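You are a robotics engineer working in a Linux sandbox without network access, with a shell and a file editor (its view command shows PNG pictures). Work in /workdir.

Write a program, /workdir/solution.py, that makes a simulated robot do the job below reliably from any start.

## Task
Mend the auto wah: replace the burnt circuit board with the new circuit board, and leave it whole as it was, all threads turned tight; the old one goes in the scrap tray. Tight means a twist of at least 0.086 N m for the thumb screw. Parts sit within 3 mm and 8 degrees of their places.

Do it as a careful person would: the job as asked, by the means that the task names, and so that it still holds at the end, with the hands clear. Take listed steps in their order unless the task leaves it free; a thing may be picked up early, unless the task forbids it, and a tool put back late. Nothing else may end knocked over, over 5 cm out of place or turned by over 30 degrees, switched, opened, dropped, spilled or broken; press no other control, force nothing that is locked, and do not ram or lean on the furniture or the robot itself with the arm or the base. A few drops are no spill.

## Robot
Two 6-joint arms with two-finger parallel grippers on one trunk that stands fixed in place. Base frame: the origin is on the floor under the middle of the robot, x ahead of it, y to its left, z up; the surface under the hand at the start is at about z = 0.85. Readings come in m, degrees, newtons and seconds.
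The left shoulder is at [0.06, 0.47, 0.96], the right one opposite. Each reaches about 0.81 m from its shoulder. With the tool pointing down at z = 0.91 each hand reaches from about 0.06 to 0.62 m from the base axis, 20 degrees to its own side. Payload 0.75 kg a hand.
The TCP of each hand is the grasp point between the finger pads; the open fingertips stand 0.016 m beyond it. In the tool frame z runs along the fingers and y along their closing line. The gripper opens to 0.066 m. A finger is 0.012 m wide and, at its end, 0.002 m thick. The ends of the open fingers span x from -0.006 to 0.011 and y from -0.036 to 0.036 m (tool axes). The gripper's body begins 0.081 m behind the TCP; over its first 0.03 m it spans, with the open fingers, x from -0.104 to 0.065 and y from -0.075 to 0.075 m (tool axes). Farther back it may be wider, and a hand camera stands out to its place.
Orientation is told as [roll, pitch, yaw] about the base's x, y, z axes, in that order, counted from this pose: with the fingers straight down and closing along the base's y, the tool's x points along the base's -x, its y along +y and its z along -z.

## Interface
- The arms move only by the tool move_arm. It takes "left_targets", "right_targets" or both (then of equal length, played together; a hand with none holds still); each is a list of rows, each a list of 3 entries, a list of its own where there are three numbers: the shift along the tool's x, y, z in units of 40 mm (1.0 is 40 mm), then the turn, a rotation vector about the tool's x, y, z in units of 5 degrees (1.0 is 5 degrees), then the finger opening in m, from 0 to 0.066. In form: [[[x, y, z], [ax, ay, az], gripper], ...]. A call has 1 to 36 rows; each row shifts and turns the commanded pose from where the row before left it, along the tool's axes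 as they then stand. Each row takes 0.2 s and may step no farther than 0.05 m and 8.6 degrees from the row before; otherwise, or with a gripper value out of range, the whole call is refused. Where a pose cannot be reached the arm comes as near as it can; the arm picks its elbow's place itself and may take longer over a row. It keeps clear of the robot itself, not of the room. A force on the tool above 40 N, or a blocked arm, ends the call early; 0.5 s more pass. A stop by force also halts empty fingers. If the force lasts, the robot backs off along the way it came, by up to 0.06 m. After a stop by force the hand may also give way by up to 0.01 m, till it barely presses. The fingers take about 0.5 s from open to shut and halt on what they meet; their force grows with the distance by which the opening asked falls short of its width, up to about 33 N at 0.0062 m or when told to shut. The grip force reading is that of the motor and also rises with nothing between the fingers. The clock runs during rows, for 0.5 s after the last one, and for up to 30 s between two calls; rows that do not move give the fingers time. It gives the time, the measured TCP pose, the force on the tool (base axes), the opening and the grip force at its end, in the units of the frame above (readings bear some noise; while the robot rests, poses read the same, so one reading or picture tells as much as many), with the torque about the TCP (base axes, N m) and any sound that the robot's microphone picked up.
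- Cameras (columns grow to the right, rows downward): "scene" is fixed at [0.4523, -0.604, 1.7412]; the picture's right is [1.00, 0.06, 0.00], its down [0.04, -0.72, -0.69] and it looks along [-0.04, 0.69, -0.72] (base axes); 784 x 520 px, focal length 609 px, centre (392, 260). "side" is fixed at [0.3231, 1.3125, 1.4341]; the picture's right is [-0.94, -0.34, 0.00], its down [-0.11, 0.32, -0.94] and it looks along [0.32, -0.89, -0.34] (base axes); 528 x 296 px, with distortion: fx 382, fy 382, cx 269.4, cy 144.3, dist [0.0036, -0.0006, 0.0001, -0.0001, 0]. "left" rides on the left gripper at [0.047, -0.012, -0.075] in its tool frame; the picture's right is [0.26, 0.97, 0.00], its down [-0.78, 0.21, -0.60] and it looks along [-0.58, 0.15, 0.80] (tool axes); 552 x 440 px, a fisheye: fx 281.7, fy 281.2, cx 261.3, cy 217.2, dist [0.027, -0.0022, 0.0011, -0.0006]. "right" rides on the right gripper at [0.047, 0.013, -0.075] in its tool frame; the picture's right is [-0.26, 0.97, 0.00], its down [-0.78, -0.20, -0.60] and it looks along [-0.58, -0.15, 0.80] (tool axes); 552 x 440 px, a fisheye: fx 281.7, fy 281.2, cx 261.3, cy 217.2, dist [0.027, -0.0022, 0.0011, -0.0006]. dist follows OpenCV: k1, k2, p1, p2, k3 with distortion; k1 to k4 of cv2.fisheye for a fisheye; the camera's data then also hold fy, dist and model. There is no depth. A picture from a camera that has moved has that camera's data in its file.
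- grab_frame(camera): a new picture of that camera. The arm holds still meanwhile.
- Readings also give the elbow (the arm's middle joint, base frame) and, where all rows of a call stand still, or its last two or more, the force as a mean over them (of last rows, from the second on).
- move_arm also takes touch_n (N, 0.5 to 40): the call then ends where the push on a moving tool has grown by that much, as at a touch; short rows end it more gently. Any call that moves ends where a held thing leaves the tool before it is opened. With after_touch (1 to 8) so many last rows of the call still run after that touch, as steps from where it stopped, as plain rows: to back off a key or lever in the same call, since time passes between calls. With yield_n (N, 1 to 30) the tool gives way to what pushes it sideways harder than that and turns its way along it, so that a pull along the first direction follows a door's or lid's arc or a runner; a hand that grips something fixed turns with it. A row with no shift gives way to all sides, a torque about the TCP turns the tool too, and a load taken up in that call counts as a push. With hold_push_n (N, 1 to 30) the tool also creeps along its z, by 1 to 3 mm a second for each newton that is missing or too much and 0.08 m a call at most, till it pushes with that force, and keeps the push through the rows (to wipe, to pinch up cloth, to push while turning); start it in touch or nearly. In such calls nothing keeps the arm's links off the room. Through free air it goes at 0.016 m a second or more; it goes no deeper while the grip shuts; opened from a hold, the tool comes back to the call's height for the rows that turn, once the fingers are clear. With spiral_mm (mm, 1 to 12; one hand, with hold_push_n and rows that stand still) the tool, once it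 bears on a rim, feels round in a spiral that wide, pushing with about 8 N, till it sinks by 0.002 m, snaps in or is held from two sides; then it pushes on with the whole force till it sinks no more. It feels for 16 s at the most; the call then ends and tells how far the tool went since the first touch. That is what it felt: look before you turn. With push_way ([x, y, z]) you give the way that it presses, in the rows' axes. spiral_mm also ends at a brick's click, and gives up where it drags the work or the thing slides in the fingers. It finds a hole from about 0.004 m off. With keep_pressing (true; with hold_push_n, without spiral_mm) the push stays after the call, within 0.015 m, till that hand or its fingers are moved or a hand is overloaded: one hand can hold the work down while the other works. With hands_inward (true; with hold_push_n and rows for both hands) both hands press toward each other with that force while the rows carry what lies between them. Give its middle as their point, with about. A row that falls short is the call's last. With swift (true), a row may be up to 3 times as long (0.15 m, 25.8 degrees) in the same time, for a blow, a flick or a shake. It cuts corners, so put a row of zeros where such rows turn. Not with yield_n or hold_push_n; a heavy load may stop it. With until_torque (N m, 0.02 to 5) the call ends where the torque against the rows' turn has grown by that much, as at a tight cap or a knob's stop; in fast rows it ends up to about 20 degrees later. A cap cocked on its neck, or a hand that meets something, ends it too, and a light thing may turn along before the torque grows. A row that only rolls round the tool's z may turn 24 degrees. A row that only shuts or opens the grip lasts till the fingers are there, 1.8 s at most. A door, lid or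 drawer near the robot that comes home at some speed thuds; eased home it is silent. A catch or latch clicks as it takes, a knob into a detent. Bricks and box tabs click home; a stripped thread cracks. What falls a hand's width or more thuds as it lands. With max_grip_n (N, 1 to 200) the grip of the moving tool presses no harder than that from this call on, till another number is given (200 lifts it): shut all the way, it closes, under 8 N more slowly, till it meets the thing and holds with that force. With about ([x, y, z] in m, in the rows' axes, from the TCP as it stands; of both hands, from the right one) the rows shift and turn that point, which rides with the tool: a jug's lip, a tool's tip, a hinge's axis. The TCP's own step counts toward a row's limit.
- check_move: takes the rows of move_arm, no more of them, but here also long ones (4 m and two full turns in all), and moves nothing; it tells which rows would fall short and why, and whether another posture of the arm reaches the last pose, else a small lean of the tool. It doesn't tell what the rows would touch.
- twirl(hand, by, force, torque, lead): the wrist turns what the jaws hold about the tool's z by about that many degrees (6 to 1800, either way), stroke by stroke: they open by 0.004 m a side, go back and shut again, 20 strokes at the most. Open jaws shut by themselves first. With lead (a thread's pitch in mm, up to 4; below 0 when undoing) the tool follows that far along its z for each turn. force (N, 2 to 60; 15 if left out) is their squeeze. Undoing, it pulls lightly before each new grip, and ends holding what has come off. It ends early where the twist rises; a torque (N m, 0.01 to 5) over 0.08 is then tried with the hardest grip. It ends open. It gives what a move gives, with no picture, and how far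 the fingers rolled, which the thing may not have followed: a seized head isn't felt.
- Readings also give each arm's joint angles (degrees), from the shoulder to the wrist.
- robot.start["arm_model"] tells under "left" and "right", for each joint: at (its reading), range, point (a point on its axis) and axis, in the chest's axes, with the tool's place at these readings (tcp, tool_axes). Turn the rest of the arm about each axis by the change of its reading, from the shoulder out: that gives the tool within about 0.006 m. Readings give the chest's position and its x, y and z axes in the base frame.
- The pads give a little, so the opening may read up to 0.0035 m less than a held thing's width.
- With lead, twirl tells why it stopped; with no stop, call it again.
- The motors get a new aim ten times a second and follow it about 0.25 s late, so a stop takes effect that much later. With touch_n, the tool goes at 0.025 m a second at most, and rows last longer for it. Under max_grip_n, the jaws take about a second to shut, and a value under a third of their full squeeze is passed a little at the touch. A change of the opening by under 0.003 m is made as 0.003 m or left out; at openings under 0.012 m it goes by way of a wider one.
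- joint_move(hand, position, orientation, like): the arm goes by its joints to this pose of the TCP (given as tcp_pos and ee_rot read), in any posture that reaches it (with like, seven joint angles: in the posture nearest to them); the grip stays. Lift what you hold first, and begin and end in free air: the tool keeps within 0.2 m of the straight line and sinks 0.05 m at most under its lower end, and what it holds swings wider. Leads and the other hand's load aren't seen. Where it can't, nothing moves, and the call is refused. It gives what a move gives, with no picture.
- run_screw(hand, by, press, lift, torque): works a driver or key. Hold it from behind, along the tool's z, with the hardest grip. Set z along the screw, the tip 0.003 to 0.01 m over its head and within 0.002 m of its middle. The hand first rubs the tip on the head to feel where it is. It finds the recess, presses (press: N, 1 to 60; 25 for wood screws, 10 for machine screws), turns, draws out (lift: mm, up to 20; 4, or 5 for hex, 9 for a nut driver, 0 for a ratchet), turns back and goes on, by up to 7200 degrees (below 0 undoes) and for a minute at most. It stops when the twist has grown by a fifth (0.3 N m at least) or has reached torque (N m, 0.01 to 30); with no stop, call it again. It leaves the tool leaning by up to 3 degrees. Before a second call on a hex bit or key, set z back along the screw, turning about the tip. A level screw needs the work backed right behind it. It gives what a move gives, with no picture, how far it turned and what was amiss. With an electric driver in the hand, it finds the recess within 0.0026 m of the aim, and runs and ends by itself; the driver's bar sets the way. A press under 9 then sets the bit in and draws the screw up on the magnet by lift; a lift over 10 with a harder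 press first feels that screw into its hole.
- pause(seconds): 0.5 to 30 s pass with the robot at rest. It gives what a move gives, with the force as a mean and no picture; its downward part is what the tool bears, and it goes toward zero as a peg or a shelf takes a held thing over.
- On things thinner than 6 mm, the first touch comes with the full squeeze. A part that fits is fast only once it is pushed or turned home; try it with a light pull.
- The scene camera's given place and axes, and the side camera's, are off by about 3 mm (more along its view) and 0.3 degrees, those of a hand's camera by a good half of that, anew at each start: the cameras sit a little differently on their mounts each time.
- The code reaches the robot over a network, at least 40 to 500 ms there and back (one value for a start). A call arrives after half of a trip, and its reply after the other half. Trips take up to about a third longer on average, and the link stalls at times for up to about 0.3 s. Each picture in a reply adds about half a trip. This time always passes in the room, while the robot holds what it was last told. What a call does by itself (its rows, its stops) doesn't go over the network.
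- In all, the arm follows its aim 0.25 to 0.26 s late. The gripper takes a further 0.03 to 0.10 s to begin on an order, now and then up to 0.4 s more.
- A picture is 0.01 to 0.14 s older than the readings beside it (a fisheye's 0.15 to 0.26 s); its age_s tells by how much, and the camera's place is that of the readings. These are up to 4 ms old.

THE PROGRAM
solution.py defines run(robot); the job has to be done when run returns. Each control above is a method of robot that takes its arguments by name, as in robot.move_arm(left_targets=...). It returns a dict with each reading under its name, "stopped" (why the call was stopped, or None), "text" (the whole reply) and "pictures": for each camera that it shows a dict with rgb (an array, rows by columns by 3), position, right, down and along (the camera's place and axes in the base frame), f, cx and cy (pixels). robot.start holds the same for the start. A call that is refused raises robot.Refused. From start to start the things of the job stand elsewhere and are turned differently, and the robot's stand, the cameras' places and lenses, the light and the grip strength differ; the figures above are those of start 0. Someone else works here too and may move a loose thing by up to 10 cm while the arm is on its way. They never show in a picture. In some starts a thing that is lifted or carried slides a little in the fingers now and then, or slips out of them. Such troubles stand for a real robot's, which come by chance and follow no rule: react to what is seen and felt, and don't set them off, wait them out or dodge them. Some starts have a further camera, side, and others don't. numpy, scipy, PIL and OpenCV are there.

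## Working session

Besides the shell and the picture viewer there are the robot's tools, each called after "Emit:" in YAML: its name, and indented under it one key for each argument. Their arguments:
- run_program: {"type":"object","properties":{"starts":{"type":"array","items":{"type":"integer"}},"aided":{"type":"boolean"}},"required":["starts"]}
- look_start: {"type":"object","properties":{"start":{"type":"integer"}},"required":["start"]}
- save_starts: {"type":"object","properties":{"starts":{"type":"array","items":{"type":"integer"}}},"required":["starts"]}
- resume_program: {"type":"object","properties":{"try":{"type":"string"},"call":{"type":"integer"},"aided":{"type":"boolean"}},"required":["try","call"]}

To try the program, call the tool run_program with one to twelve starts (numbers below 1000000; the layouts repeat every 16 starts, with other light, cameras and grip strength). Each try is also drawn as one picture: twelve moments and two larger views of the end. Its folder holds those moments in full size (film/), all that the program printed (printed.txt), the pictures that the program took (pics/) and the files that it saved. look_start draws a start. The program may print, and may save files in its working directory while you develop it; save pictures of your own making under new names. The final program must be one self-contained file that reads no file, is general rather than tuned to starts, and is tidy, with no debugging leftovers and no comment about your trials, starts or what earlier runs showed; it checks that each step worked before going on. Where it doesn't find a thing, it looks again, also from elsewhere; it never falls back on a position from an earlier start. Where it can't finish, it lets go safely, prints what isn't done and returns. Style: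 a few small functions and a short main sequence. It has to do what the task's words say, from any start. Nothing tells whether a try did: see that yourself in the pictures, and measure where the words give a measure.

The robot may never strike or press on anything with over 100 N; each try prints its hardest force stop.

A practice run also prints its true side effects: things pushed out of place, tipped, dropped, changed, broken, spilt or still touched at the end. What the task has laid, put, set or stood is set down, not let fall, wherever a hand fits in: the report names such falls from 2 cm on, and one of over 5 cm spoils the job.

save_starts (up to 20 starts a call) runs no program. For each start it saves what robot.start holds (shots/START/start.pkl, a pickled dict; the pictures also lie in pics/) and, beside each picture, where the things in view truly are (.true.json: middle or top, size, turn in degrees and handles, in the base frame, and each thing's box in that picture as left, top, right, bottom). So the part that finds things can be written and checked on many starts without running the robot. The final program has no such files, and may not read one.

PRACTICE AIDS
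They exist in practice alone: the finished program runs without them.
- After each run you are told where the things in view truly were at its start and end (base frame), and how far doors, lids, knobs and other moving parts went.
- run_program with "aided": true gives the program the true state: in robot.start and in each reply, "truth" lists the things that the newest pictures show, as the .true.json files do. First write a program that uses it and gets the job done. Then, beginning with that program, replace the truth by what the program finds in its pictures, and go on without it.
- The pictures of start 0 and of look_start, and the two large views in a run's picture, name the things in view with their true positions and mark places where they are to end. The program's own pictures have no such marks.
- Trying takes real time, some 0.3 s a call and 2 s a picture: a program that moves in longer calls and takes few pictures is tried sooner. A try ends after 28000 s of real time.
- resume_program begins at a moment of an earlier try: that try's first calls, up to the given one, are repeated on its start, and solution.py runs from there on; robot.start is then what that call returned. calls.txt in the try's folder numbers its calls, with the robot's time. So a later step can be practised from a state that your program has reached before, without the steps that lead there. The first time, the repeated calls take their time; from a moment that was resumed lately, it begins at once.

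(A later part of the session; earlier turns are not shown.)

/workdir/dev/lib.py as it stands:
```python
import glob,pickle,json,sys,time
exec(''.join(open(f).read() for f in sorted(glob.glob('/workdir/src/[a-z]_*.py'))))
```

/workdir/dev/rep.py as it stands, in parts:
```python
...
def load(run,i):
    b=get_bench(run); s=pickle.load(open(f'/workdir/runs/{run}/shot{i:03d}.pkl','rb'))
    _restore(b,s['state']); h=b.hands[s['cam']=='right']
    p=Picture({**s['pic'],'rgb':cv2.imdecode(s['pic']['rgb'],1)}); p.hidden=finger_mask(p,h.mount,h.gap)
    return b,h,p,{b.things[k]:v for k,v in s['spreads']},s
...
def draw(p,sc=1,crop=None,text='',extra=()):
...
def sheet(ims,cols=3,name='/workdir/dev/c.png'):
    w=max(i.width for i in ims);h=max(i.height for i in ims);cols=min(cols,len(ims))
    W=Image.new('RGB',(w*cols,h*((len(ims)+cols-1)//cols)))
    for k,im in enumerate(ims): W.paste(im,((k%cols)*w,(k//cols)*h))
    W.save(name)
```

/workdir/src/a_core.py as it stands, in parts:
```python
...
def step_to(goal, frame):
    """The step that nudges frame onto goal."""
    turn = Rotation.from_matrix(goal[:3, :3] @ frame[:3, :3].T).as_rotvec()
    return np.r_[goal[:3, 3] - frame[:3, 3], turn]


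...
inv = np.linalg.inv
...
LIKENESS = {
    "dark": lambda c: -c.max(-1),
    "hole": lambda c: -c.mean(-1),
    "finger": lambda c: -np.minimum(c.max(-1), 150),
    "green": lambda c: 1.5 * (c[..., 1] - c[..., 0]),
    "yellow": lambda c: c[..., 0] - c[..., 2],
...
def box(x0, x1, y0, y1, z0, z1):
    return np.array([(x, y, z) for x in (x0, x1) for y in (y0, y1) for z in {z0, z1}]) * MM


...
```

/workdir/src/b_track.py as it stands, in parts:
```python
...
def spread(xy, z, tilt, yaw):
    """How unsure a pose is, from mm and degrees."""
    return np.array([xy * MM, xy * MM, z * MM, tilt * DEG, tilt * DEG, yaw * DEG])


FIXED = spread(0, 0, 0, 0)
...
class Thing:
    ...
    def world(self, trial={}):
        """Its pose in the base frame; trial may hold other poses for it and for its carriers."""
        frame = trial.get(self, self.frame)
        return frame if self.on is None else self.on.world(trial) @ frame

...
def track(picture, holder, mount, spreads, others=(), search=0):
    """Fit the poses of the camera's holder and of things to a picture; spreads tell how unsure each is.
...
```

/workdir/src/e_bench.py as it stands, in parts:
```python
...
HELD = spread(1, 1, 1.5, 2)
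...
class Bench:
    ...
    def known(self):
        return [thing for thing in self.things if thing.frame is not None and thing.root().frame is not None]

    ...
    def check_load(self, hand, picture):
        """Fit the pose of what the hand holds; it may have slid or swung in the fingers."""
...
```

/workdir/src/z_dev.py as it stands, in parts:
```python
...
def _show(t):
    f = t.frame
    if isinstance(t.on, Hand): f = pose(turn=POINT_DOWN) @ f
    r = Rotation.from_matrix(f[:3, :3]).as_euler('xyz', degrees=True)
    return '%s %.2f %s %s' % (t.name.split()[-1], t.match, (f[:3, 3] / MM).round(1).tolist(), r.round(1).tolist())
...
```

View /workdir/dev/c.png

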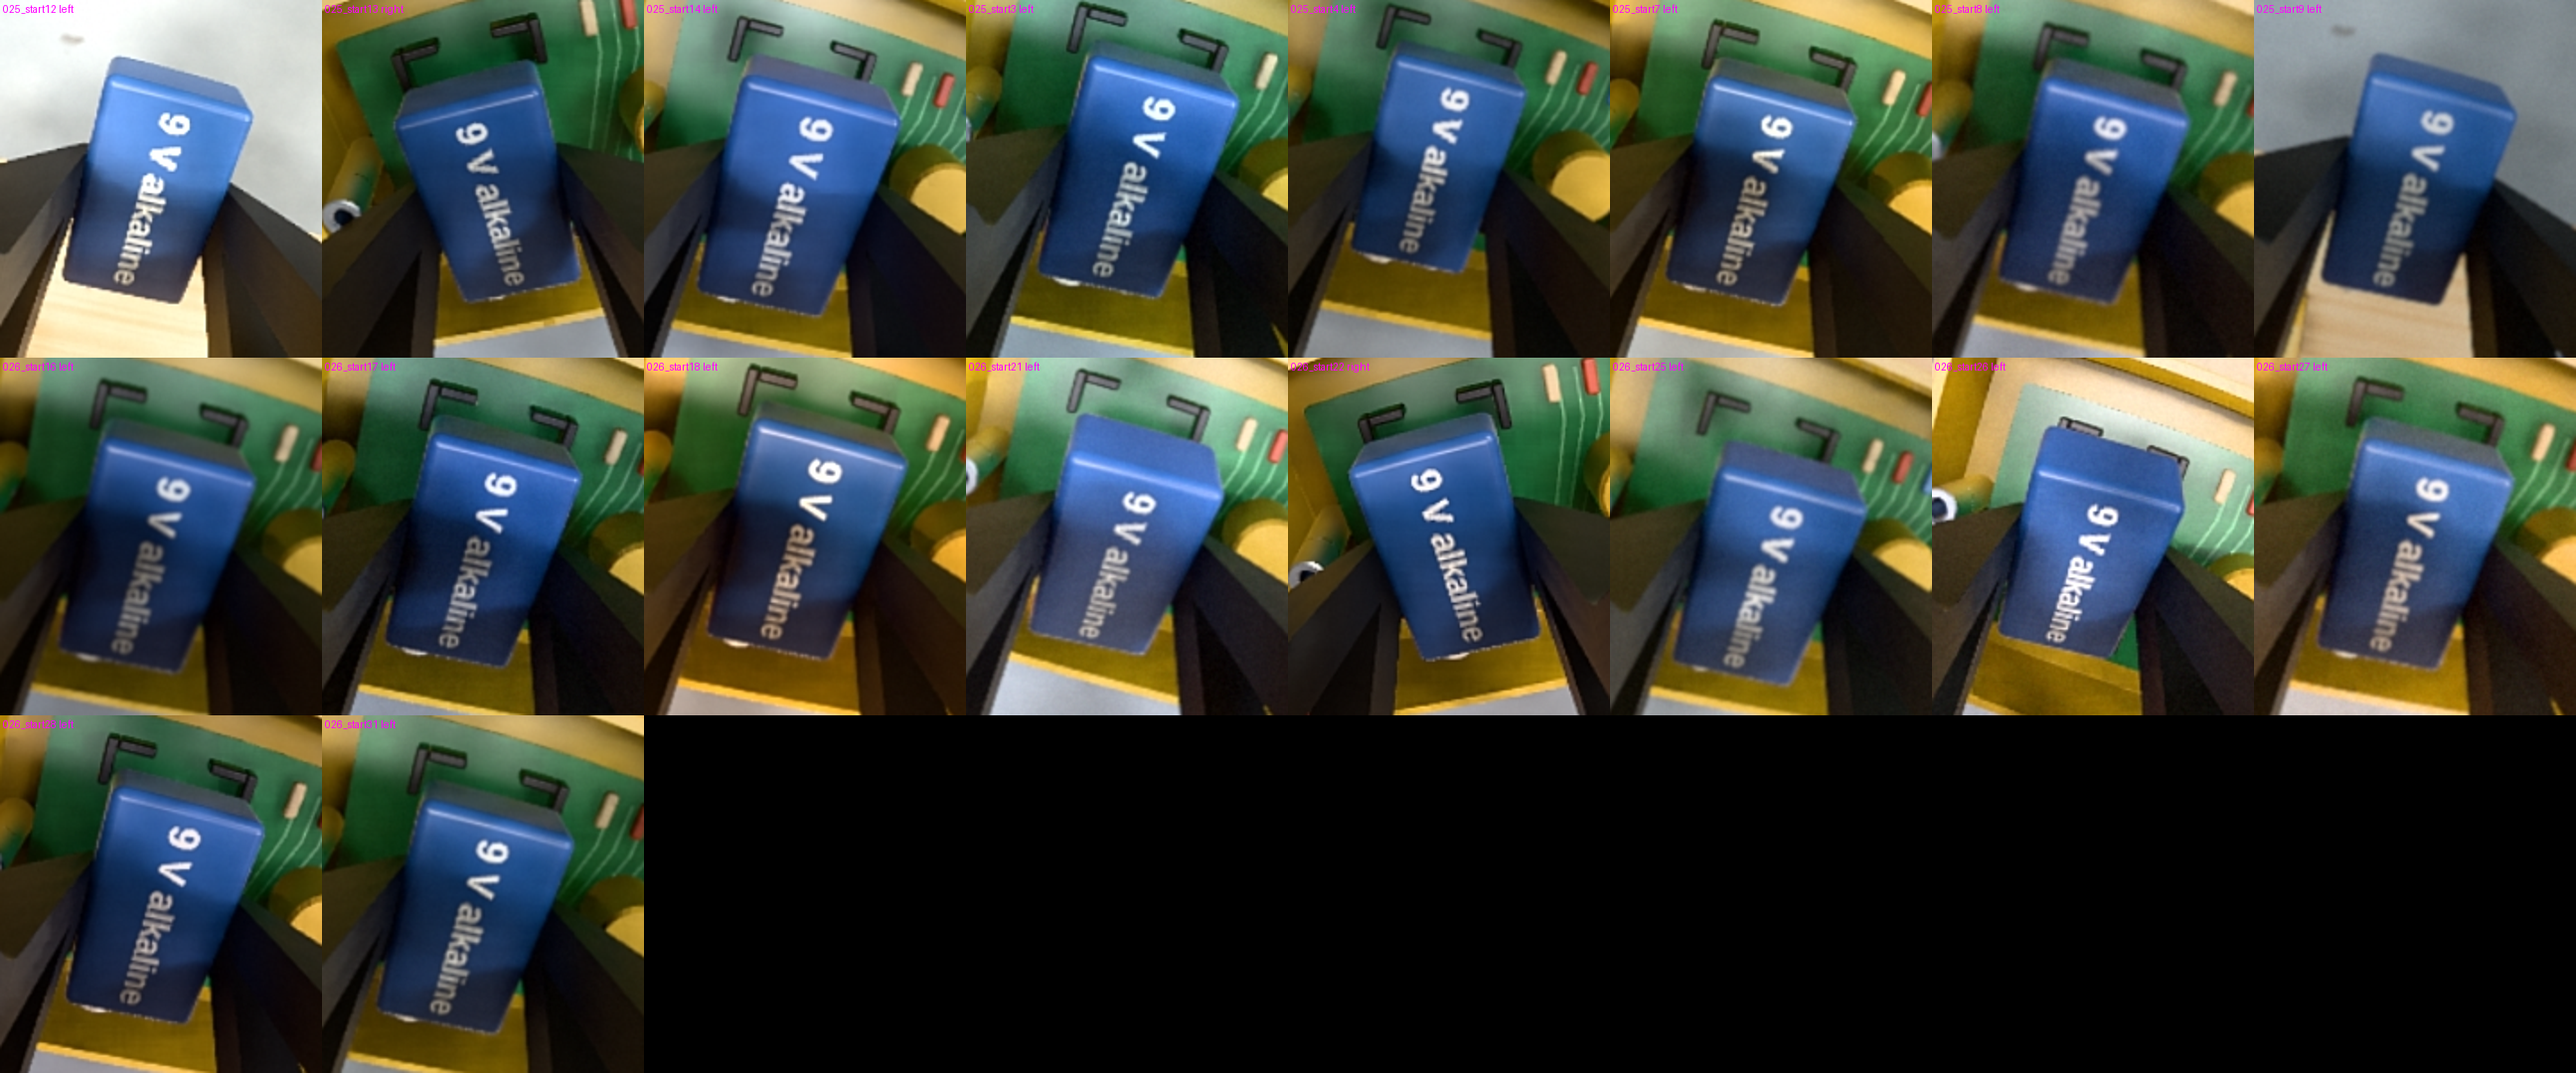

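```bash
cd /workdir; cat > dev/t_bat4.py <<'EOF'
exec(open('/workdir/dev/rep.py').read())
held,other=pickle.load(open('/workdir/dev/batlist.pkl','rb'))
# reference: pose at the grip = 'passed' in the first held shot after a non-held one
ref={};prev=None
for run,i in held:
    if prev!=(run,i-1):
        s=pickle.load(open(f'/workdir/runs/{run}/shot{i:03d}.pkl','rb')); r=s['state']['passed'][3]
    ref[run,i]=r; prev=(run,i)
held=[(r,i) for r,i in held if not (r=='026_start26' and 81<i<115) and not (r=='026_start21' and 103<i<134)]
data=[(run,i,*load(run,i)[:3]) for run,i in held]
def rbox(x0,x1,y,z0,z1,c):
    return np.vstack([box(x0+c,x1-c,-y+c,y-c,z0,z1),box(x0,x1,-y+c,y-c,z0+c,z1-c),box(x0+c,x1-c,-y,y,z0+c,z1-c)])
top=box(-24.4,20.1,-12.9,12.9,17,17)
def run_model(name,parts,show=False):
    ms=[];ds=[]
    for run,i,b,h,p in data:
        t=b.battery;t.parts=parts;t.solids=[parts[0][1]] if len(parts)>1 else t.solids;t.frame=ref[run,i]
        f=track(p,h,h.mount,{h:FIXED,t:HELD},b.known(),0)[t]
        ms.append(t.match);ds.append(step_to(f,ref[run,i])/U)
    ms=np.array(ms);ds=np.array(ds)
    print(name,'match mean %.2f p10 %.2f min %.2f'%(ms.mean(),np.percentile(ms,10),ms.min()),'d mean',np.median(ds,0).round(1),'sd',ds.std(0).round(1),flush=True)
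    return ms,ds
if __name__=='__main__':
    print(len(data))
    run_model('A',[('blue',top)])
    for x0,x1,y,z0 in [(-24.4,20.1,12.9,0),(-24.4,20.1,12.9,1),(-24,20.1,12.9,1),(-23.6,20.1,12.9,1)]:
        body=box(x0,x1,-y,y,z0,17)
        run_model(f'B {x0} {z0}',[('blue',body)])
        run_model(f'E {x0} {z0}',[('blue',body),('any',top)])
        run_model(f'F {x0} {z0}',[('blue',body),('blue',top)])
EOF
time python3 dev/t_bat4.py
```

```text
109
A match mean 0.84 p10 0.58 min 0.29 d mean [ 0.1  0.1 -0.3  0.   0.   0.1] sd [0.7 0.5 0.8 0.3 1.  0.5]
B -24.4 0 match mean 0.79 p10 0.54 min 0.18 d mean [-0.8  0.2  0.3 -0.1  1.   0. ] sd [0.6 0.5 1.  0.4 0.8 0.7]
E -24.4 0 match mean 0.78 p10 0.58 min 0.24 d mean [-0.7  0.2  0.  -0.2  0.4  0.2] sd [0.5 0.6 1.2 0.5 1.9 0.8]
F -24.4 0 match mean 0.76 p10 0.53 min 0.29 d mean [-0.2  0.1 -0.2 -0.1 -0.2  0.2] sd [0.7 0.5 1.1 0.5 1.2 0.8]
B -24.4 1 match mean 0.79 p10 0.57 min 0.22 d mean [-0.7  0.2  0.2 -0.1  0.9  0. ] sd [0.6 0.5 1.  0.4 0.9 0.7]
E -24.4 1 match mean 0.77 p10 0.59 min 0.25 d mean [-0.6  0.2 -0.  -0.1  0.4  0.1] sd [0.4 0.6 1.2 0.5 2.  0.9]
F -24.4 1 match mean 0.73 p10 0.52 min 0.28 d mean [-0.4  0.2  0.  -0.1 -0.3  0.2] sd [0.6 0.5 1.1 0.4 1.1 0.8]
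B -24 1 match mean 0.81 p10 0.58 min 0.23 d mean [-0.4  0.2  0.  -0.1  0.6  0.1] sd [0.7 0.5 1.  0.4 0.9 0.7]
E -24 1 match mean 0.80 p10 0.59 min 0.24 d mean [-0.4  0.2 -0.1 -0.2  0.1  0.2] sd [0.4 0.5 1.1 0.5 1.9 0.9]
F -24 1 match mean 0.78 p10 0.54 min 0.32 d mean [-0.3  0.1 -0.1 -0.  -0.3  0.2] sd [0.5 0.5 1.2 0.4 1.4 0.7]
B -23.6 1 match mean 0.82 p10 0.60 min 0.19 d mean [-0.2  0.2 -0.3 -0.1  0.2  0.3] sd [0.7 0.5 1.  0.3 0.8 0.5]
E -23.6 1 match mean 0.81 p10 0.58 min 0.31 d mean [-0.2  0.1 -0.3 -0.2  0.3  0.2] sd [0.5 0.5 1.1 0.5 1.8 0.8]
F -23.6 1 match mean 0.82 p10 0.57 min 0.28 d mean [-0.1  0.1 -0.3 -0.1 -0.1  0.2] sd [0.5 0.5 1.2 0.4 1.7 0.7]
real	0m38.144s
user	0m37.796s
sys	0m0.520s
```

```bash
cd /workdir; cat > dev/t_bat5.py <<'EOF'
__name__='x'
exec(open('/workdir/dev/t_bat4.py').read())
mA,dA=run_model('A',[('blue',top)])
ms,ds=run_model('B',[('blue',box(-23.6,20.1,-12.9,12.9,1,17)),])
last=None
for (run,i,b,h,p),a,m,d in zip(data,mA,ms,ds):
    if run!=last: print('\n',run[4:],end=': ')
    last=run; print('%d:%.2f/%.2f'%(i,a,m),end=' ')
ims=[]
for k in np.argsort(ms)[:21]:
    run,i,b,h,p=data[k]
    c=(180,70,360,270) if h.side=='left' else (165,70,345,270)
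    ims.append(draw(p,2,c,f'{run} {i} {ms[k]:.2f}'))
sheet(ims,7)
EOF
python3 dev/t_bat5.py
```

```text
A match mean 0.84 p10 0.58 min 0.29 d mean [ 0.1  0.1 -0.3  0.   0.   0.1] sd [0.7 0.5 0.8 0.3 1.  0.5]
B match mean 0.82 p10 0.60 min 0.19 d mean [-0.2  0.2 -0.3 -0.1  0.2  0.3] sd [0.7 0.5 1.  0.3 0.8 0.5]

 start12: 47:0.96/0.95 
 start13: 49:1.00/0.94 116:0.84/0.82 117:0.96/0.83 118:0.88/0.81 119:0.92/0.83 
 start14: 69:1.00/0.91 95:0.64/0.74 96:0.96/0.83 97:0.96/0.83 98:0.96/0.86 99:0.58/0.69 100:0.58/0.72 101:0.62/0.72 102:0.63/0.64 
 start3: 67:1.00/1.00 97:0.73/0.75 98:0.92/0.96 99:1.00/0.96 100:0.92/0.80 
 start4: 84:0.96/0.94 107:0.50/0.54 108:0.77/0.74 109:0.42/0.51 110:0.29/0.64 111:0.78/0.56 112:0.81/0.58 113:0.63/0.69 
 start7: 48:1.00/0.96 108:1.00/1.00 109:1.00/0.89 110:1.00/0.78 111:0.96/0.81 
 start8: 49:1.00/1.00 90:0.64/0.67 91:0.92/1.00 92:0.84/0.85 93:0.96/0.70 
 start9: 50:1.00/1.00 
 start16: 48:1.00/1.00 83:0.64/0.71 84:1.00/0.86 85:1.00/0.83 86:1.00/0.79 
 start17: 46:1.00/1.00 69:0.62/0.63 70:1.00/0.96 71:1.00/0.81 72:1.00/0.85 
 start18: 46:1.00/0.96 74:1.00/0.96 75:0.96/0.77 76:1.00/0.85 77:1.00/0.76 
 start21: 52:0.67/0.97 96:0.83/0.90 97:0.67/0.86 98:0.92/1.00 99:0.96/0.97 100:1.00/1.00 101:0.83/1.00 102:0.88/1.00 103:1.00/0.97 140:0.88/0.96 141:0.68/0.82 142:1.00/0.93 143:1.00/0.89 
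 start22: 48:1.00/0.91 76:1.00/0.97 77:1.00/0.83 78:1.00/0.89 79:1.00/0.89 
 start25: 48:1.00/1.00 78:0.48/0.66 79:0.62/0.84 80:0.54/0.84 81:0.58/0.84 82:0.48/0.30 83:0.44/0.19 84:0.44/0.33 85:0.44/0.30 86:0.40/0.28 
 start26: 48:0.71/0.97 78:0.79/0.93 79:0.58/0.83 80:0.74/0.97 81:0.67/1.00 115:0.96/0.97 116:0.67/0.53 117:0.60/0.48 118:0.64/0.61 119:0.67/0.64 
 start27: 49:1.00/1.00 93:0.64/0.78 94:0.96/0.87 95:0.96/0.84 96:1.00/0.88 
 start28: 48:1.00/1.00 78:0.72/0.75 79:0.92/0.91 80:0.96/0.81 81:1.00/0.81 
 start31: 136:1.00/1.00 166:0.64/0.73 167:1.00/0.94 168:1.00/0.91 169:1.00/0.88 170:1.00/0.85 171:1.00/0.82 
```

View /workdir/dev/c.png

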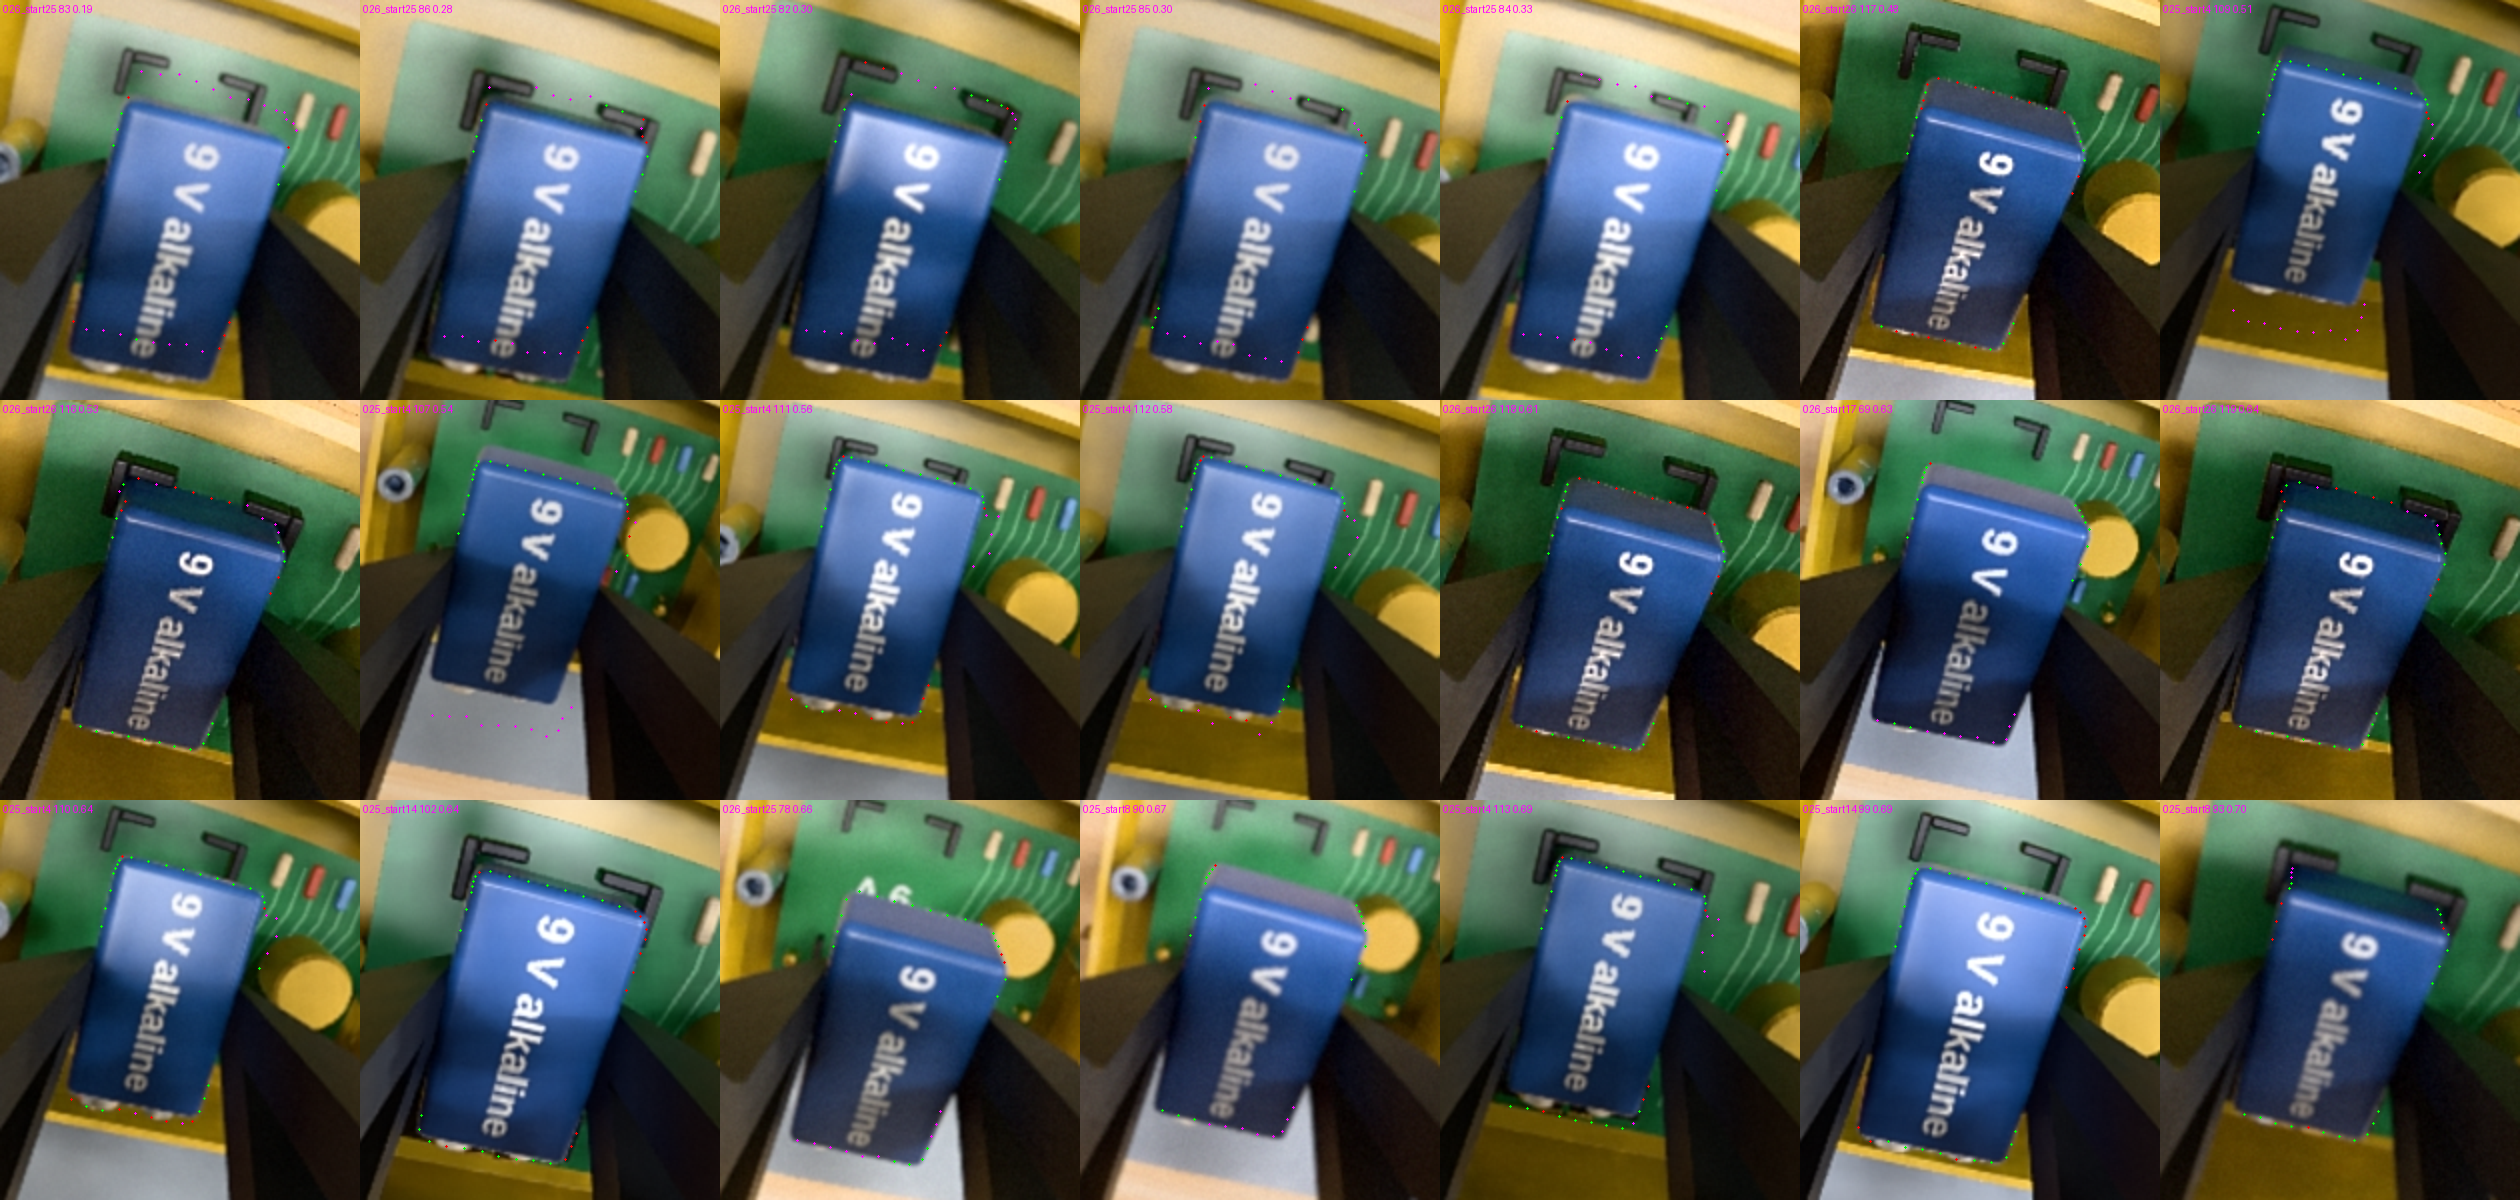

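```bash
cd /workdir; cat > dev/t_bat6.py <<'EOF'
__name__='x'
exec(open('/workdir/dev/t_bat4.py').read())
OLD=LIKENESS['blue']
LIKENESS['b1']=lambda c: 2*(c[...,2]-c[...,1])-0.5*c[...,0]
LIKENESS['b2']=lambda c: 150*np.log((c[...,2]+10)/(c[...,:2].max(-1)+10))
LIKENESS['b3']=lambda c: 150*np.log((c[...,2]+10)/(c[...,1]+10))-0.3*c[...,0]
LIKENESS['b4']=lambda c: c[...,2]
body=box(-23.6,20.1,-12.9,12.9,1,17)
def seq(name,parts,verbose=False):
    prev=None;out=[];ms=[]
    for run,i,b,h,p in data:
        t=b.battery;t.parts=parts;t.solids=[parts[0][1]] if len(parts)>1 else t.solids
        if prev!=(run,i-1): frame=passed=ref[run,i];match=0.75
        t.frame,t.passed,t.match=frame,passed,match
        b.check_load(h,p);frame,passed,match=t.frame,t.passed,t.match
        prev=(run,i);out.append(step_to(frame,ref[run,i])/U);ms.append(match)
    out=np.array(out);ms=np.array(ms)
    print('==',name,'match mean %.2f p10 %.2f min %.2f'%(ms.mean(),np.percentile(ms,10),ms.min()))
    last=None
    for (run,i,*_),d,m in zip(data,out,ms):
        if abs(d[4])>2.5 or abs(d[2])>2.5 or abs(d[0])>1.5 or m<0.65:
            if run!=last: print('\n  ' if last else '  ',run[4:],end=': ')
            last=run;print('%d:%.2f(%.0f,%.0f,%.0f°)'%(i,m,d[0],d[2],d[4]),end=' ')
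    print(flush=True)
M={'A':[('blue',top)],'B1':[('b1',body)],'B2':[('b2',body)],'B3':[('b3',body)],'F1':[('b1',body),('b1',top)],'E3':[('b3',body),('any',top)],'F3':[('b3',body),('b1',top)]}
for k in sys.argv[1:]: seq(k,M[k])
EOF
(python3 dev/t_bat6.py A B1 B2 F3 > /tmp/a.txt & python3 dev/t_bat6.py B3 F1 E3 > /tmp/b.txt; wait); cat /tmp/a.txt /tmp/b.txt
```

```text
== A match mean 0.92 p10 0.78 min 0.64
   start14: 95:0.80(-4,-7,-17°) 96:0.81(1,-2,-7°) 97:0.78(1,-2,-7°) 98:0.81(1,-2,-6°) 99:0.88(-1,-3,-9°) 100:0.92(-0,-3,-8°) 101:0.96(-1,-3,-8°) 102:0.92(-1,-3,-8°) 
   start4: 107:0.93(2,7,-4°) 108:0.93(2,7,-5°) 109:0.90(2,7,-5°) 110:1.00(-2,7,-9°) 111:1.00(-2,7,-10°) 112:1.00(-2,7,-10°) 113:1.00(-2,8,-9°) 
   start16: 83:0.64(1,-0,1°) 
   start21: 52:0.79(-1,-0,11°) 
   start25: 78:0.78(-7,-5,-10°) 79:0.88(-2,-2,-6°) 80:0.85(-2,-2,-5°) 81:0.85(-2,-2,-5°) 82:0.96(-5,-3,-11°) 83:0.92(-5,-3,-11°) 84:0.92(-5,-3,-12°) 85:0.92(-5,-3,-11°) 86:0.88(-5,-3,-11°) 
   start26: 48:0.78(-1,-1,11°) 79:0.77(-3,-8,-31°) 80:0.75(1,-4,-32°) 81:0.81(2,-2,-12°) 116:1.00(-1,-1,-8°) 117:1.00(-1,-2,-8°) 118:1.00(-1,-2,-8°) 119:1.00(-1,-1,-8°) 
   start27: 93:0.64(0,0,1°) 
== B1 match mean 0.90 p10 0.81 min 0.75
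   start13: 116:0.86(-0,3,1°) 117:0.89(-0,3,1°) 118:0.86(-0,3,-0°) 119:0.83(-0,3,-0°) 
   start14: 97:0.82(-1,-1,15°) 98:0.78(-1,-1,15°) 102:0.79(-2,-1,-10°) 
   start4: 107:0.86(1,9,4°) 108:0.87(1,9,3°) 109:0.86(1,9,1°) 110:0.83(-1,8,1°) 111:0.83(-1,8,1°) 112:0.86(-1,8,1°) 113:0.81(-1,8,1°) 
   start7: 111:0.94(1,-1,3°) 
   start8: 93:1.00(1,-2,-8°) 
   start16: 85:0.81(-1,-1,14°) 86:0.76(-1,-1,15°) 
   start22: 78:0.94(-2,3,-5°) 79:0.94(-3,3,-4°) 
   start25: 78:0.90(-4,0,2°) 79:0.94(-4,0,2°) 80:0.90(-4,0,2°) 81:0.94(-4,0,2°) 82:0.83(-4,-3,1°) 83:0.82(-3,-4,5°) 84:0.79(-3,-4,5°) 85:0.82(-3,-5,6°) 86:0.86(-6,-3,-14°) 
   start26: 116:0.86(-2,-3,9°) 117:0.81(-2,-3,9°) 118:0.77(-2,-3,8°) 119:0.81(-2,-3,9°) 
   start28: 81:0.94(-2,2,-5°) 
   start31: 169:0.94(-2,1,-6°) 170:0.94(-3,2,-5°) 171:0.89(-3,2,-5°) 
== B2 match mean 0.86 p10 0.78 min 0.70
   start13: 116:0.88(0,3,1°) 
   start14: 99:0.85(1,-6,6°) 100:0.79(1,-6,6°) 101:0.83(-1,-3,-11°) 102:0.82(-2,-2,-10°) 
   start3: 98:0.82(-1,-1,-7°) 99:0.89(-1,-1,-7°) 100:0.94(-0,-1,-7°) 
   start4: 107:0.94(1,9,3°) 108:0.81(-0,9,-4°) 109:0.81(-0,8,-3°) 110:0.82(-3,6,-18°) 111:0.88(-3,6,-18°) 112:0.87(-3,7,-18°) 113:0.79(-3,7,-17°) 
   start7: 109:0.85(-1,-1,-4°) 110:0.82(1,-3,2°) 111:0.89(1,-3,1°) 
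   start8: 92:0.78(1,-3,1°) 93:0.78(1,-3,2°) 
   start16: 85:0.79(1,-3,1°) 86:0.84(-1,-3,13°) 
   start21: 102:0.83(-2,1,-5°) 103:0.79(-2,1,-5°) 
   start25: 78:0.77(-4,1,2°) 79:0.87(-4,-1,1°) 80:0.81(-3,-2,2°) 81:0.75(-3,-1,2°) 82:0.77(-7,-4,-22°) 83:0.77(-7,-4,-22°) 84:0.81(-7,-4,-22°) 85:0.80(-7,-4,-22°) 86:0.81(-9,-10,-45°) 
   start26: 116:0.83(-0,-4,-7°) 117:0.93(-0,-3,-7°) 118:0.97(-0,-3,-7°) 119:0.81(-0,-3,-8°) 
   start27: 93:0.78(0,1,3°) 
   start28: 79:0.94(-0,-1,-7°) 80:0.89(-0,-1,-7°) 81:0.86(-1,-1,-6°) 
   start31: 169:0.83(-1,-2,-4°) 170:0.87(-1,-2,-3°) 171:0.83(-1,-2,-4°) 
== F3 match mean 0.81 p10 0.68 min 0.61
   start13: 116:0.86(0,3,0°) 118:0.81(0,3,-0°) 
   start14: 99:0.81(-1,-2,-11°) 100:0.82(-2,-2,-11°) 101:0.86(-1,-2,-11°) 102:0.79(-2,-2,-10°) 
   start4: 107:0.94(1,9,1°) 108:0.70(1,9,0°) 109:0.72(1,9,0°) 110:0.80(-2,8,-9°) 111:0.92(-2,8,-10°) 112:0.94(-2,8,-10°) 113:0.85(-2,8,-9°) 
   start8: 92:0.63(-0,-0,-0°) 93:0.61(0,-1,2°) 
   start21: 99:0.64(-3,2,-20°) 100:0.72(-2,2,-19°) 101:0.66(-1,0,-3°) 102:0.66(-3,3,-21°) 103:0.65(-3,3,-21°) 
   start25: 78:0.93(-4,1,3°) 79:0.71(-4,0,2°) 80:0.69(-4,-0,2°) 81:0.66(-4,0,2°) 82:0.68(-5,-2,-6°) 83:0.78(-6,-2,-13°) 84:0.75(-6,-2,-14°) 85:0.75(-6,-2,-13°) 86:0.73(-6,-3,-13°) 
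   start26: 116:0.69(-1,-2,-8°) 117:0.75(-1,-2,-8°) 118:0.75(-1,-2,-9°) 119:0.75(-1,-2,-8°) 
== B3 match mean 0.85 p10 0.74 min 0.68
   start13: 116:0.88(0,3,1°) 
   start14: 99:0.79(1,-5,5°) 100:0.73(1,-5,5°) 101:0.71(1,-5,5°) 102:0.74(1,-5,6°) 
   start3: 98:0.80(-1,-0,-9°) 99:0.81(-1,-0,-8°) 100:0.88(-1,-0,-7°) 
   start4: 107:0.87(2,8,5°) 108:0.74(1,6,15°) 109:0.77(1,6,14°) 110:0.78(1,5,10°) 111:0.83(-3,7,-10°) 112:0.88(-3,7,-10°) 113:0.88(-2,7,-10°) 
   start7: 109:0.73(-0,-3,14°) 110:0.72(-0,-3,15°) 111:0.88(-1,-3,14°) 
   start8: 90:0.90(1,-1,3°) 91:0.83(1,-1,4°) 92:0.76(1,-3,2°) 93:0.78(1,-4,2°) 
   start16: 85:0.76(1,-3,1°) 86:0.82(1,-3,0°) 
   start17: 70:0.79(1,-4,18°) 71:0.83(1,-5,17°) 72:0.81(1,-4,19°) 
   start18: 75:0.77(1,-1,3°) 
   start21: 99:0.83(-2,1,-6°) 100:0.79(-2,1,-5°) 101:0.88(-2,1,-5°) 102:0.83(-2,1,-5°) 103:0.79(-2,1,-5°) 
   start25: 78:0.73(-3,0,2°) 79:0.81(-4,-1,1°) 80:0.77(-3,-1,1°) 81:0.77(-3,-1,1°) 82:0.81(-4,-2,1°) 83:0.76(-4,-5,1°) 84:0.68(-3,-6,3°) 85:0.70(-3,-5,1°) 86:0.78(-3,-5,1°) 
   start26: 116:0.79(-0,-4,-7°) 117:0.90(-0,-3,-7°) 118:0.93(-0,-3,-7°) 119:0.86(-0,-3,-15°) 
   start28: 79:0.94(-1,-1,-7°) 80:0.90(-1,-0,-4°) 81:0.81(0,-1,-7°) 
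   start31: 167:0.94(1,-2,-7°) 168:0.85(0,-3,-0°) 169:0.87(-1,-1,-4°) 
== F1 match mean 0.89 p10 0.80 min 0.78
   start13: 116:0.88(-0,3,-0°) 117:0.92(-0,3,-1°) 118:0.90(-0,3,-1°) 119:0.90(-0,3,-1°) 
   start14: 99:0.86(-1,-2,-10°) 100:0.89(-1,-2,-10°) 101:0.91(-1,-2,-10°) 102:0.86(-2,-1,-10°) 
   start4: 107:0.82(2,8,-5°) 108:0.79(1,8,-6°) 109:0.79(1,8,-6°) 110:0.83(-2,7,-8°) 111:0.92(-2,8,-10°) 112:0.92(-2,8,-10°) 113:0.92(-2,8,-9°) 
   start21: 98:0.84(-1,-1,3°) 
   start25: 78:0.96(-4,1,3°) 79:0.91(-4,0,2°) 80:0.93(-4,0,2°) 81:0.91(-4,0,2°) 82:0.81(-6,-2,-6°) 83:0.79(-6,-2,-9°) 84:0.89(-5,-2,-13°) 85:0.84(-6,-2,-13°) 86:0.79(-6,-3,-13°) 
   start26: 81:0.78(-0,-1,3°) 116:0.89(-1,-1,-8°) 117:0.85(-1,-1,-9°) 118:0.89(-1,-1,-9°) 119:0.92(-1,-1,-8°) 
== E3 match mean 0.81 p10 0.70 min 0.62
   start13: 49:0.87(-1,1,3°) 116:0.90(0,2,3°) 
   start14: 99:0.70(-1,-1,-5°) 100:0.70(-1,-1,-6°) 101:0.72(-1,-1,-6°) 102:0.72(-2,-2,-7°) 
   start4: 107:0.81(2,7,9°) 108:0.76(1,9,3°) 109:0.70(1,9,3°) 110:0.70(-1,8,-1°) 111:0.84(-2,8,-5°) 112:0.88(-2,8,-6°) 113:0.75(-2,8,-6°) 
   start8: 92:0.73(1,-3,4°) 93:0.80(1,-3,4°) 
   start17: 46:0.96(-0,2,3°) 
   start25: 78:0.91(-4,1,2°) 79:0.74(-4,-1,29°) 80:0.71(-3,-2,5°) 81:0.73(-3,-2,5°) 82:0.75(-3,-4,5°) 83:0.67(-3,-4,6°) 84:0.67(-3,-4,6°) 85:0.70(-6,-2,-10°) 86:0.65(-6,-2,-10°) 
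   start26: 116:0.69(0,-3,-2°) 117:0.70(-0,-3,-3°) 118:0.71(0,-4,-3°) 119:0.76(1,-5,-2°) 
   start27: 96:0.68(0,0,3°) 
   start28: 80:0.62(0,-0,1°) 
```

```bash
cd /workdir; cat > dev/t_bat7.py <<'EOF'
exec(open('/workdir/dev/rep.py').read())
held,other=pickle.load(open('/workdir/dev/batlist.pkl','rb'))
LIKENESS['b1']=lambda c: 2*(c[...,2]-c[...,1])-0.5*c[...,0]
top=box(-24.4,20.1,-12.9,12.9,17,17);body=box(-23.6,20.1,-12.9,12.9,1,17)
M={'A':[('blue',top)],'F1':[('b1',body),('b1',top)]}
res={k:[] for k in M}
for run,i in other[int(sys.argv[1])::2]:
    row=[]
    for k,parts in M.items():
        b,h,p,sp,s=load(run,i);t=b.battery;t.parts=parts
        if k!='A':t.solids=[body]
        poses=track(p,h,h.mount,{h:spread(3,2,.5,2) if s['search'] else spread(1.5,1.5,.25,.5),**sp},b.known(),s['search'])
        rel=inv(poses[h])@t.world(poses)
        res[k].append((t.match,rel,t.on is None,run,i,s['search']))
for mat in (True,False):
    A=[r for r in res['A'] if r[2]==mat];F=[r for r in res['F1'] if r[2]==mat]
    for n,R in (('A',A),('F1',F)):
        m=np.array([r[0] for r in R]);print('mat' if mat else 'pocket',n,len(m),m.mean().round(2),np.sort(m)[:6].round(2),[R[j][3:5] for j in np.argsort(m)[:2]])
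    d=np.array([step_to(f[1],a[1])/U for a,f in zip(A,F)]);print(' diff',d.mean(0).round(1),d.std(0).round(1),abs(d).max(0).round(1))
EOF
(python3 dev/t_bat7.py 0 > /tmp/a.txt & python3 dev/t_bat7.py 1 > /tmp/b.txt; wait); cat /tmp/a.txt /tmp/b.txt
```

```text
mat A 38 0.98 [0.75 0.82 0.93 0.95 0.98 0.98] [('026_start25', 76), ('026_start21', 53)]
mat F1 38 0.95 [0.86 0.91 0.92 0.92 0.92 0.92] [('026_start25', 76), ('025_start13', 115)]
 diff [-0.   0.   0.2 -0.  -0.   0.1] [0.5 0.1 0.4 0.1 0.1 0.1] [3.  0.4 1.7 0.3 0.3 0.3]
pocket A 36 0.97 [0.91 0.91 0.93 0.93 0.93 0.93] [('025_start14', 68), ('026_start17', 73)]
pocket F1 36 0.83 [0.66 0.77 0.78 0.79 0.79 0.79] [('026_start28', 46), ('025_start8', 46)]
 diff [-0.2  0.3  0.1 -0.8 -0.9  0.1] [0.7 0.4 0.3 1.3 1.8 0.3] [2.3 1.1 1.  3.6 6.6 0.9]
mat A 39 0.95 [0.68 0.73 0.75 0.77 0.82 0.84] [('026_start25', 77), ('026_start26', 77)]
mat F1 39 0.95 [0.83 0.86 0.87 0.88 0.9  0.9 ] [('026_start25', 77), ('026_start26', 77)]
 diff [-0.1 -0.   0.1 -0.  -0.1  0.1] [0.6 0.1 0.3 0.1 0.1 0.1] [3.5 0.2 1.4 0.2 0.3 0.4]
pocket A 34 0.95 [0.86 0.89 0.89 0.89 0.91 0.91] [('026_start25', 47), ('025_start3', 66)]
pocket F1 34 0.8 [0.64 0.73 0.74 0.76 0.76 0.76] [('026_start28', 47), ('026_start31', 135)]
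 diff [ 0.1  0.   0.   0.  -0.1  0. ] [0.2 0.1 0.1 0.4 0.4 0.2] [0.8 0.6 0.4 2.4 2.2 0.8]
```

```bash
cd /workdir; cat > dev/t_bat8.py <<'EOF'
exec(open('/workdir/dev/rep.py').read())
held,other=pickle.load(open('/workdir/dev/batlist.pkl','rb'))
LIKENESS['b1']=lambda c: 2*(c[...,2]-c[...,1])-0.5*c[...,0]
top=box(-24.4,20.1,-12.9,12.9,17,17);body=box(-23.6,20.1,-12.9,12.9,1,17)
M={'A':[('blue',top)],'F1':[('b1',body),('b1',top)]}
ims=[]
sel=[('026_start28',46),('026_start28',47),('026_start25',77),('026_start26',77)]
for run,i in other:
    s=pickle.load(open(f'/workdir/runs/{run}/shot{i:03d}.pkl','rb'))
    if s['search']==16 and s['state']['things'][3][0] is not None: sel.append((run,i))
for run,i in sel:
    out=[]
    for k,parts in M.items():
        b,h,p,sp,s=load(run,i);t=b.battery;t.parts=parts
        if k!='A':t.solids=[body]
        poses=track(p,h,h.mount,{h:spread(3,2,.5,2) if s['search'] else spread(1.5,1.5,.25,.5),**sp},b.known(),s['search'])
        t.frame=poses[t];out.append(_show(t))
    print(run,i,*out)
    c=(190,40,350,230) if h.side=='left' else (175,40,335,230)
    ims.append(draw(p,2.2,c,f'{run} {i}'))
sheet(ims[:14],7)
EOF
python3 dev/t_bat8.py
```

```text
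026_start28 46 battery 0.98 [-0.6, -16.4, 1.6] [0.0, 0.0, -0.0] battery 0.66 [-0.7, -16.3, 1.6] [0.0, 0.0, -0.1]
026_start28 47 battery 0.89 [-0.6, -16.4, 1.6] [0.0, 0.0, 0.0] battery 0.64 [-0.6, -16.3, 1.6] [0.0, 0.0, 0.1]
026_start25 77 battery 0.68 [467.4, 320.6, 850.0] [0.0, 0.0, 1.6] battery 0.83 [467.4, 320.6, 850.0] [0.0, 0.0, 1.6]
026_start26 77 battery 0.73 [517.7, 162.4, 850.0] [0.0, 0.0, 1.2] battery 0.86 [517.7, 162.4, 850.0] [0.0, 0.0, 1.2]
025_start13 120 battery 0.91 [0.1, -15.6, 2.0] [0.2, -1.2, 0.1] battery 0.77 [0.8, -16.0, 2.1] [-0.4, -3.4, -0.4]
025_start14 103 battery 0.95 [0.5, -15.9, 0.8] [0.9, 0.7, -0.3] battery 0.88 [1.0, -14.8, 0.4] [4.4, -0.9, -0.2]
025_start3 101 battery 1.00 [-0.4, -15.6, 0.9] [1.5, 0.1, 0.0] battery 0.80 [1.7, -14.8, 1.9] [4.7, -6.3, -0.4]
025_start4 114 battery 0.98 [0.3, -15.1, 1.2] [0.8, 1.0, -0.0] battery 0.93 [0.5, -14.1, 1.1] [4.5, 0.2, -0.1]
025_start7 112 battery 0.95 [0.6, -16.4, 2.0] [-0.8, -1.5, 0.7] battery 0.76 [-0.1, -17.1, 2.4] [-3.2, -0.3, 1.1]
025_start8 94 battery 0.98 [0.0, -15.9, 2.7] [0.7, -0.8, -0.1] battery 0.87 [-0.1, -15.1, 2.7] [3.4, -0.9, 0.3]
026_start16 87 battery 1.00 [0.4, -16.1, 2.3] [-1.4, -0.7, 0.4] battery 0.86 [0.9, -15.5, 1.7] [0.8, -1.7, 0.1]
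026_start17 73 battery 0.91 [0.3, -16.8, 2.2] [-2.2, -1.9, 0.3] battery 0.82 [1.8, -16.0, 1.7] [0.3, -5.9, 0.1]
026_start18 78 battery 0.95 [-0.3, -15.4, 1.6] [1.6, 0.2, 0.1] battery 0.80 [2.0, -15.5, 2.0] [0.8, -6.3, -0.3]
026_start21 144 battery 1.00 [-0.3, -16.0, 1.8] [-0.6, -0.9, -0.0] battery 0.86 [0.1, -15.7, 1.6] [0.1, -2.3, 0.1]
026_start22 80 battery 0.93 [0.2, -15.9, 1.6] [0.1, 1.0, 0.2] battery 0.89 [0.4, -16.1, 0.9] [-0.4, 0.7, -0.1]
026_start25 87 battery 0.95 [0.2, -16.0, 1.2] [1.1, 0.4, 0.8] battery 0.90 [1.0, -14.9, 0.8] [4.5, -2.2, 1.0]
026_start26 120 battery 1.00 [0.3, -16.0, 1.3] [-0.7, -0.9, 0.3] battery 0.82 [0.4, -14.9, 0.8] [2.8, -1.0, 0.5]
026_start27 97 battery 0.93 [0.4, -16.1, 2.0] [1.1, -0.6, 0.5] battery 0.80 [0.2, -15.2, 1.8] [3.8, -0.6, 0.7]
026_start28 82 battery 0.98 [0.4, -15.2, 1.0] [0.8, 0.1, -0.4] battery 0.86 [0.6, -15.1, 0.3] [0.7, -0.5, -0.4]
026_start31 172 battery 0.95 [0.4, -15.8, 1.5] [-0.3, -0.1, 0.0] battery 0.83 [2.1, -15.3, 1.5] [1.3, -5.2, -0.1]
```

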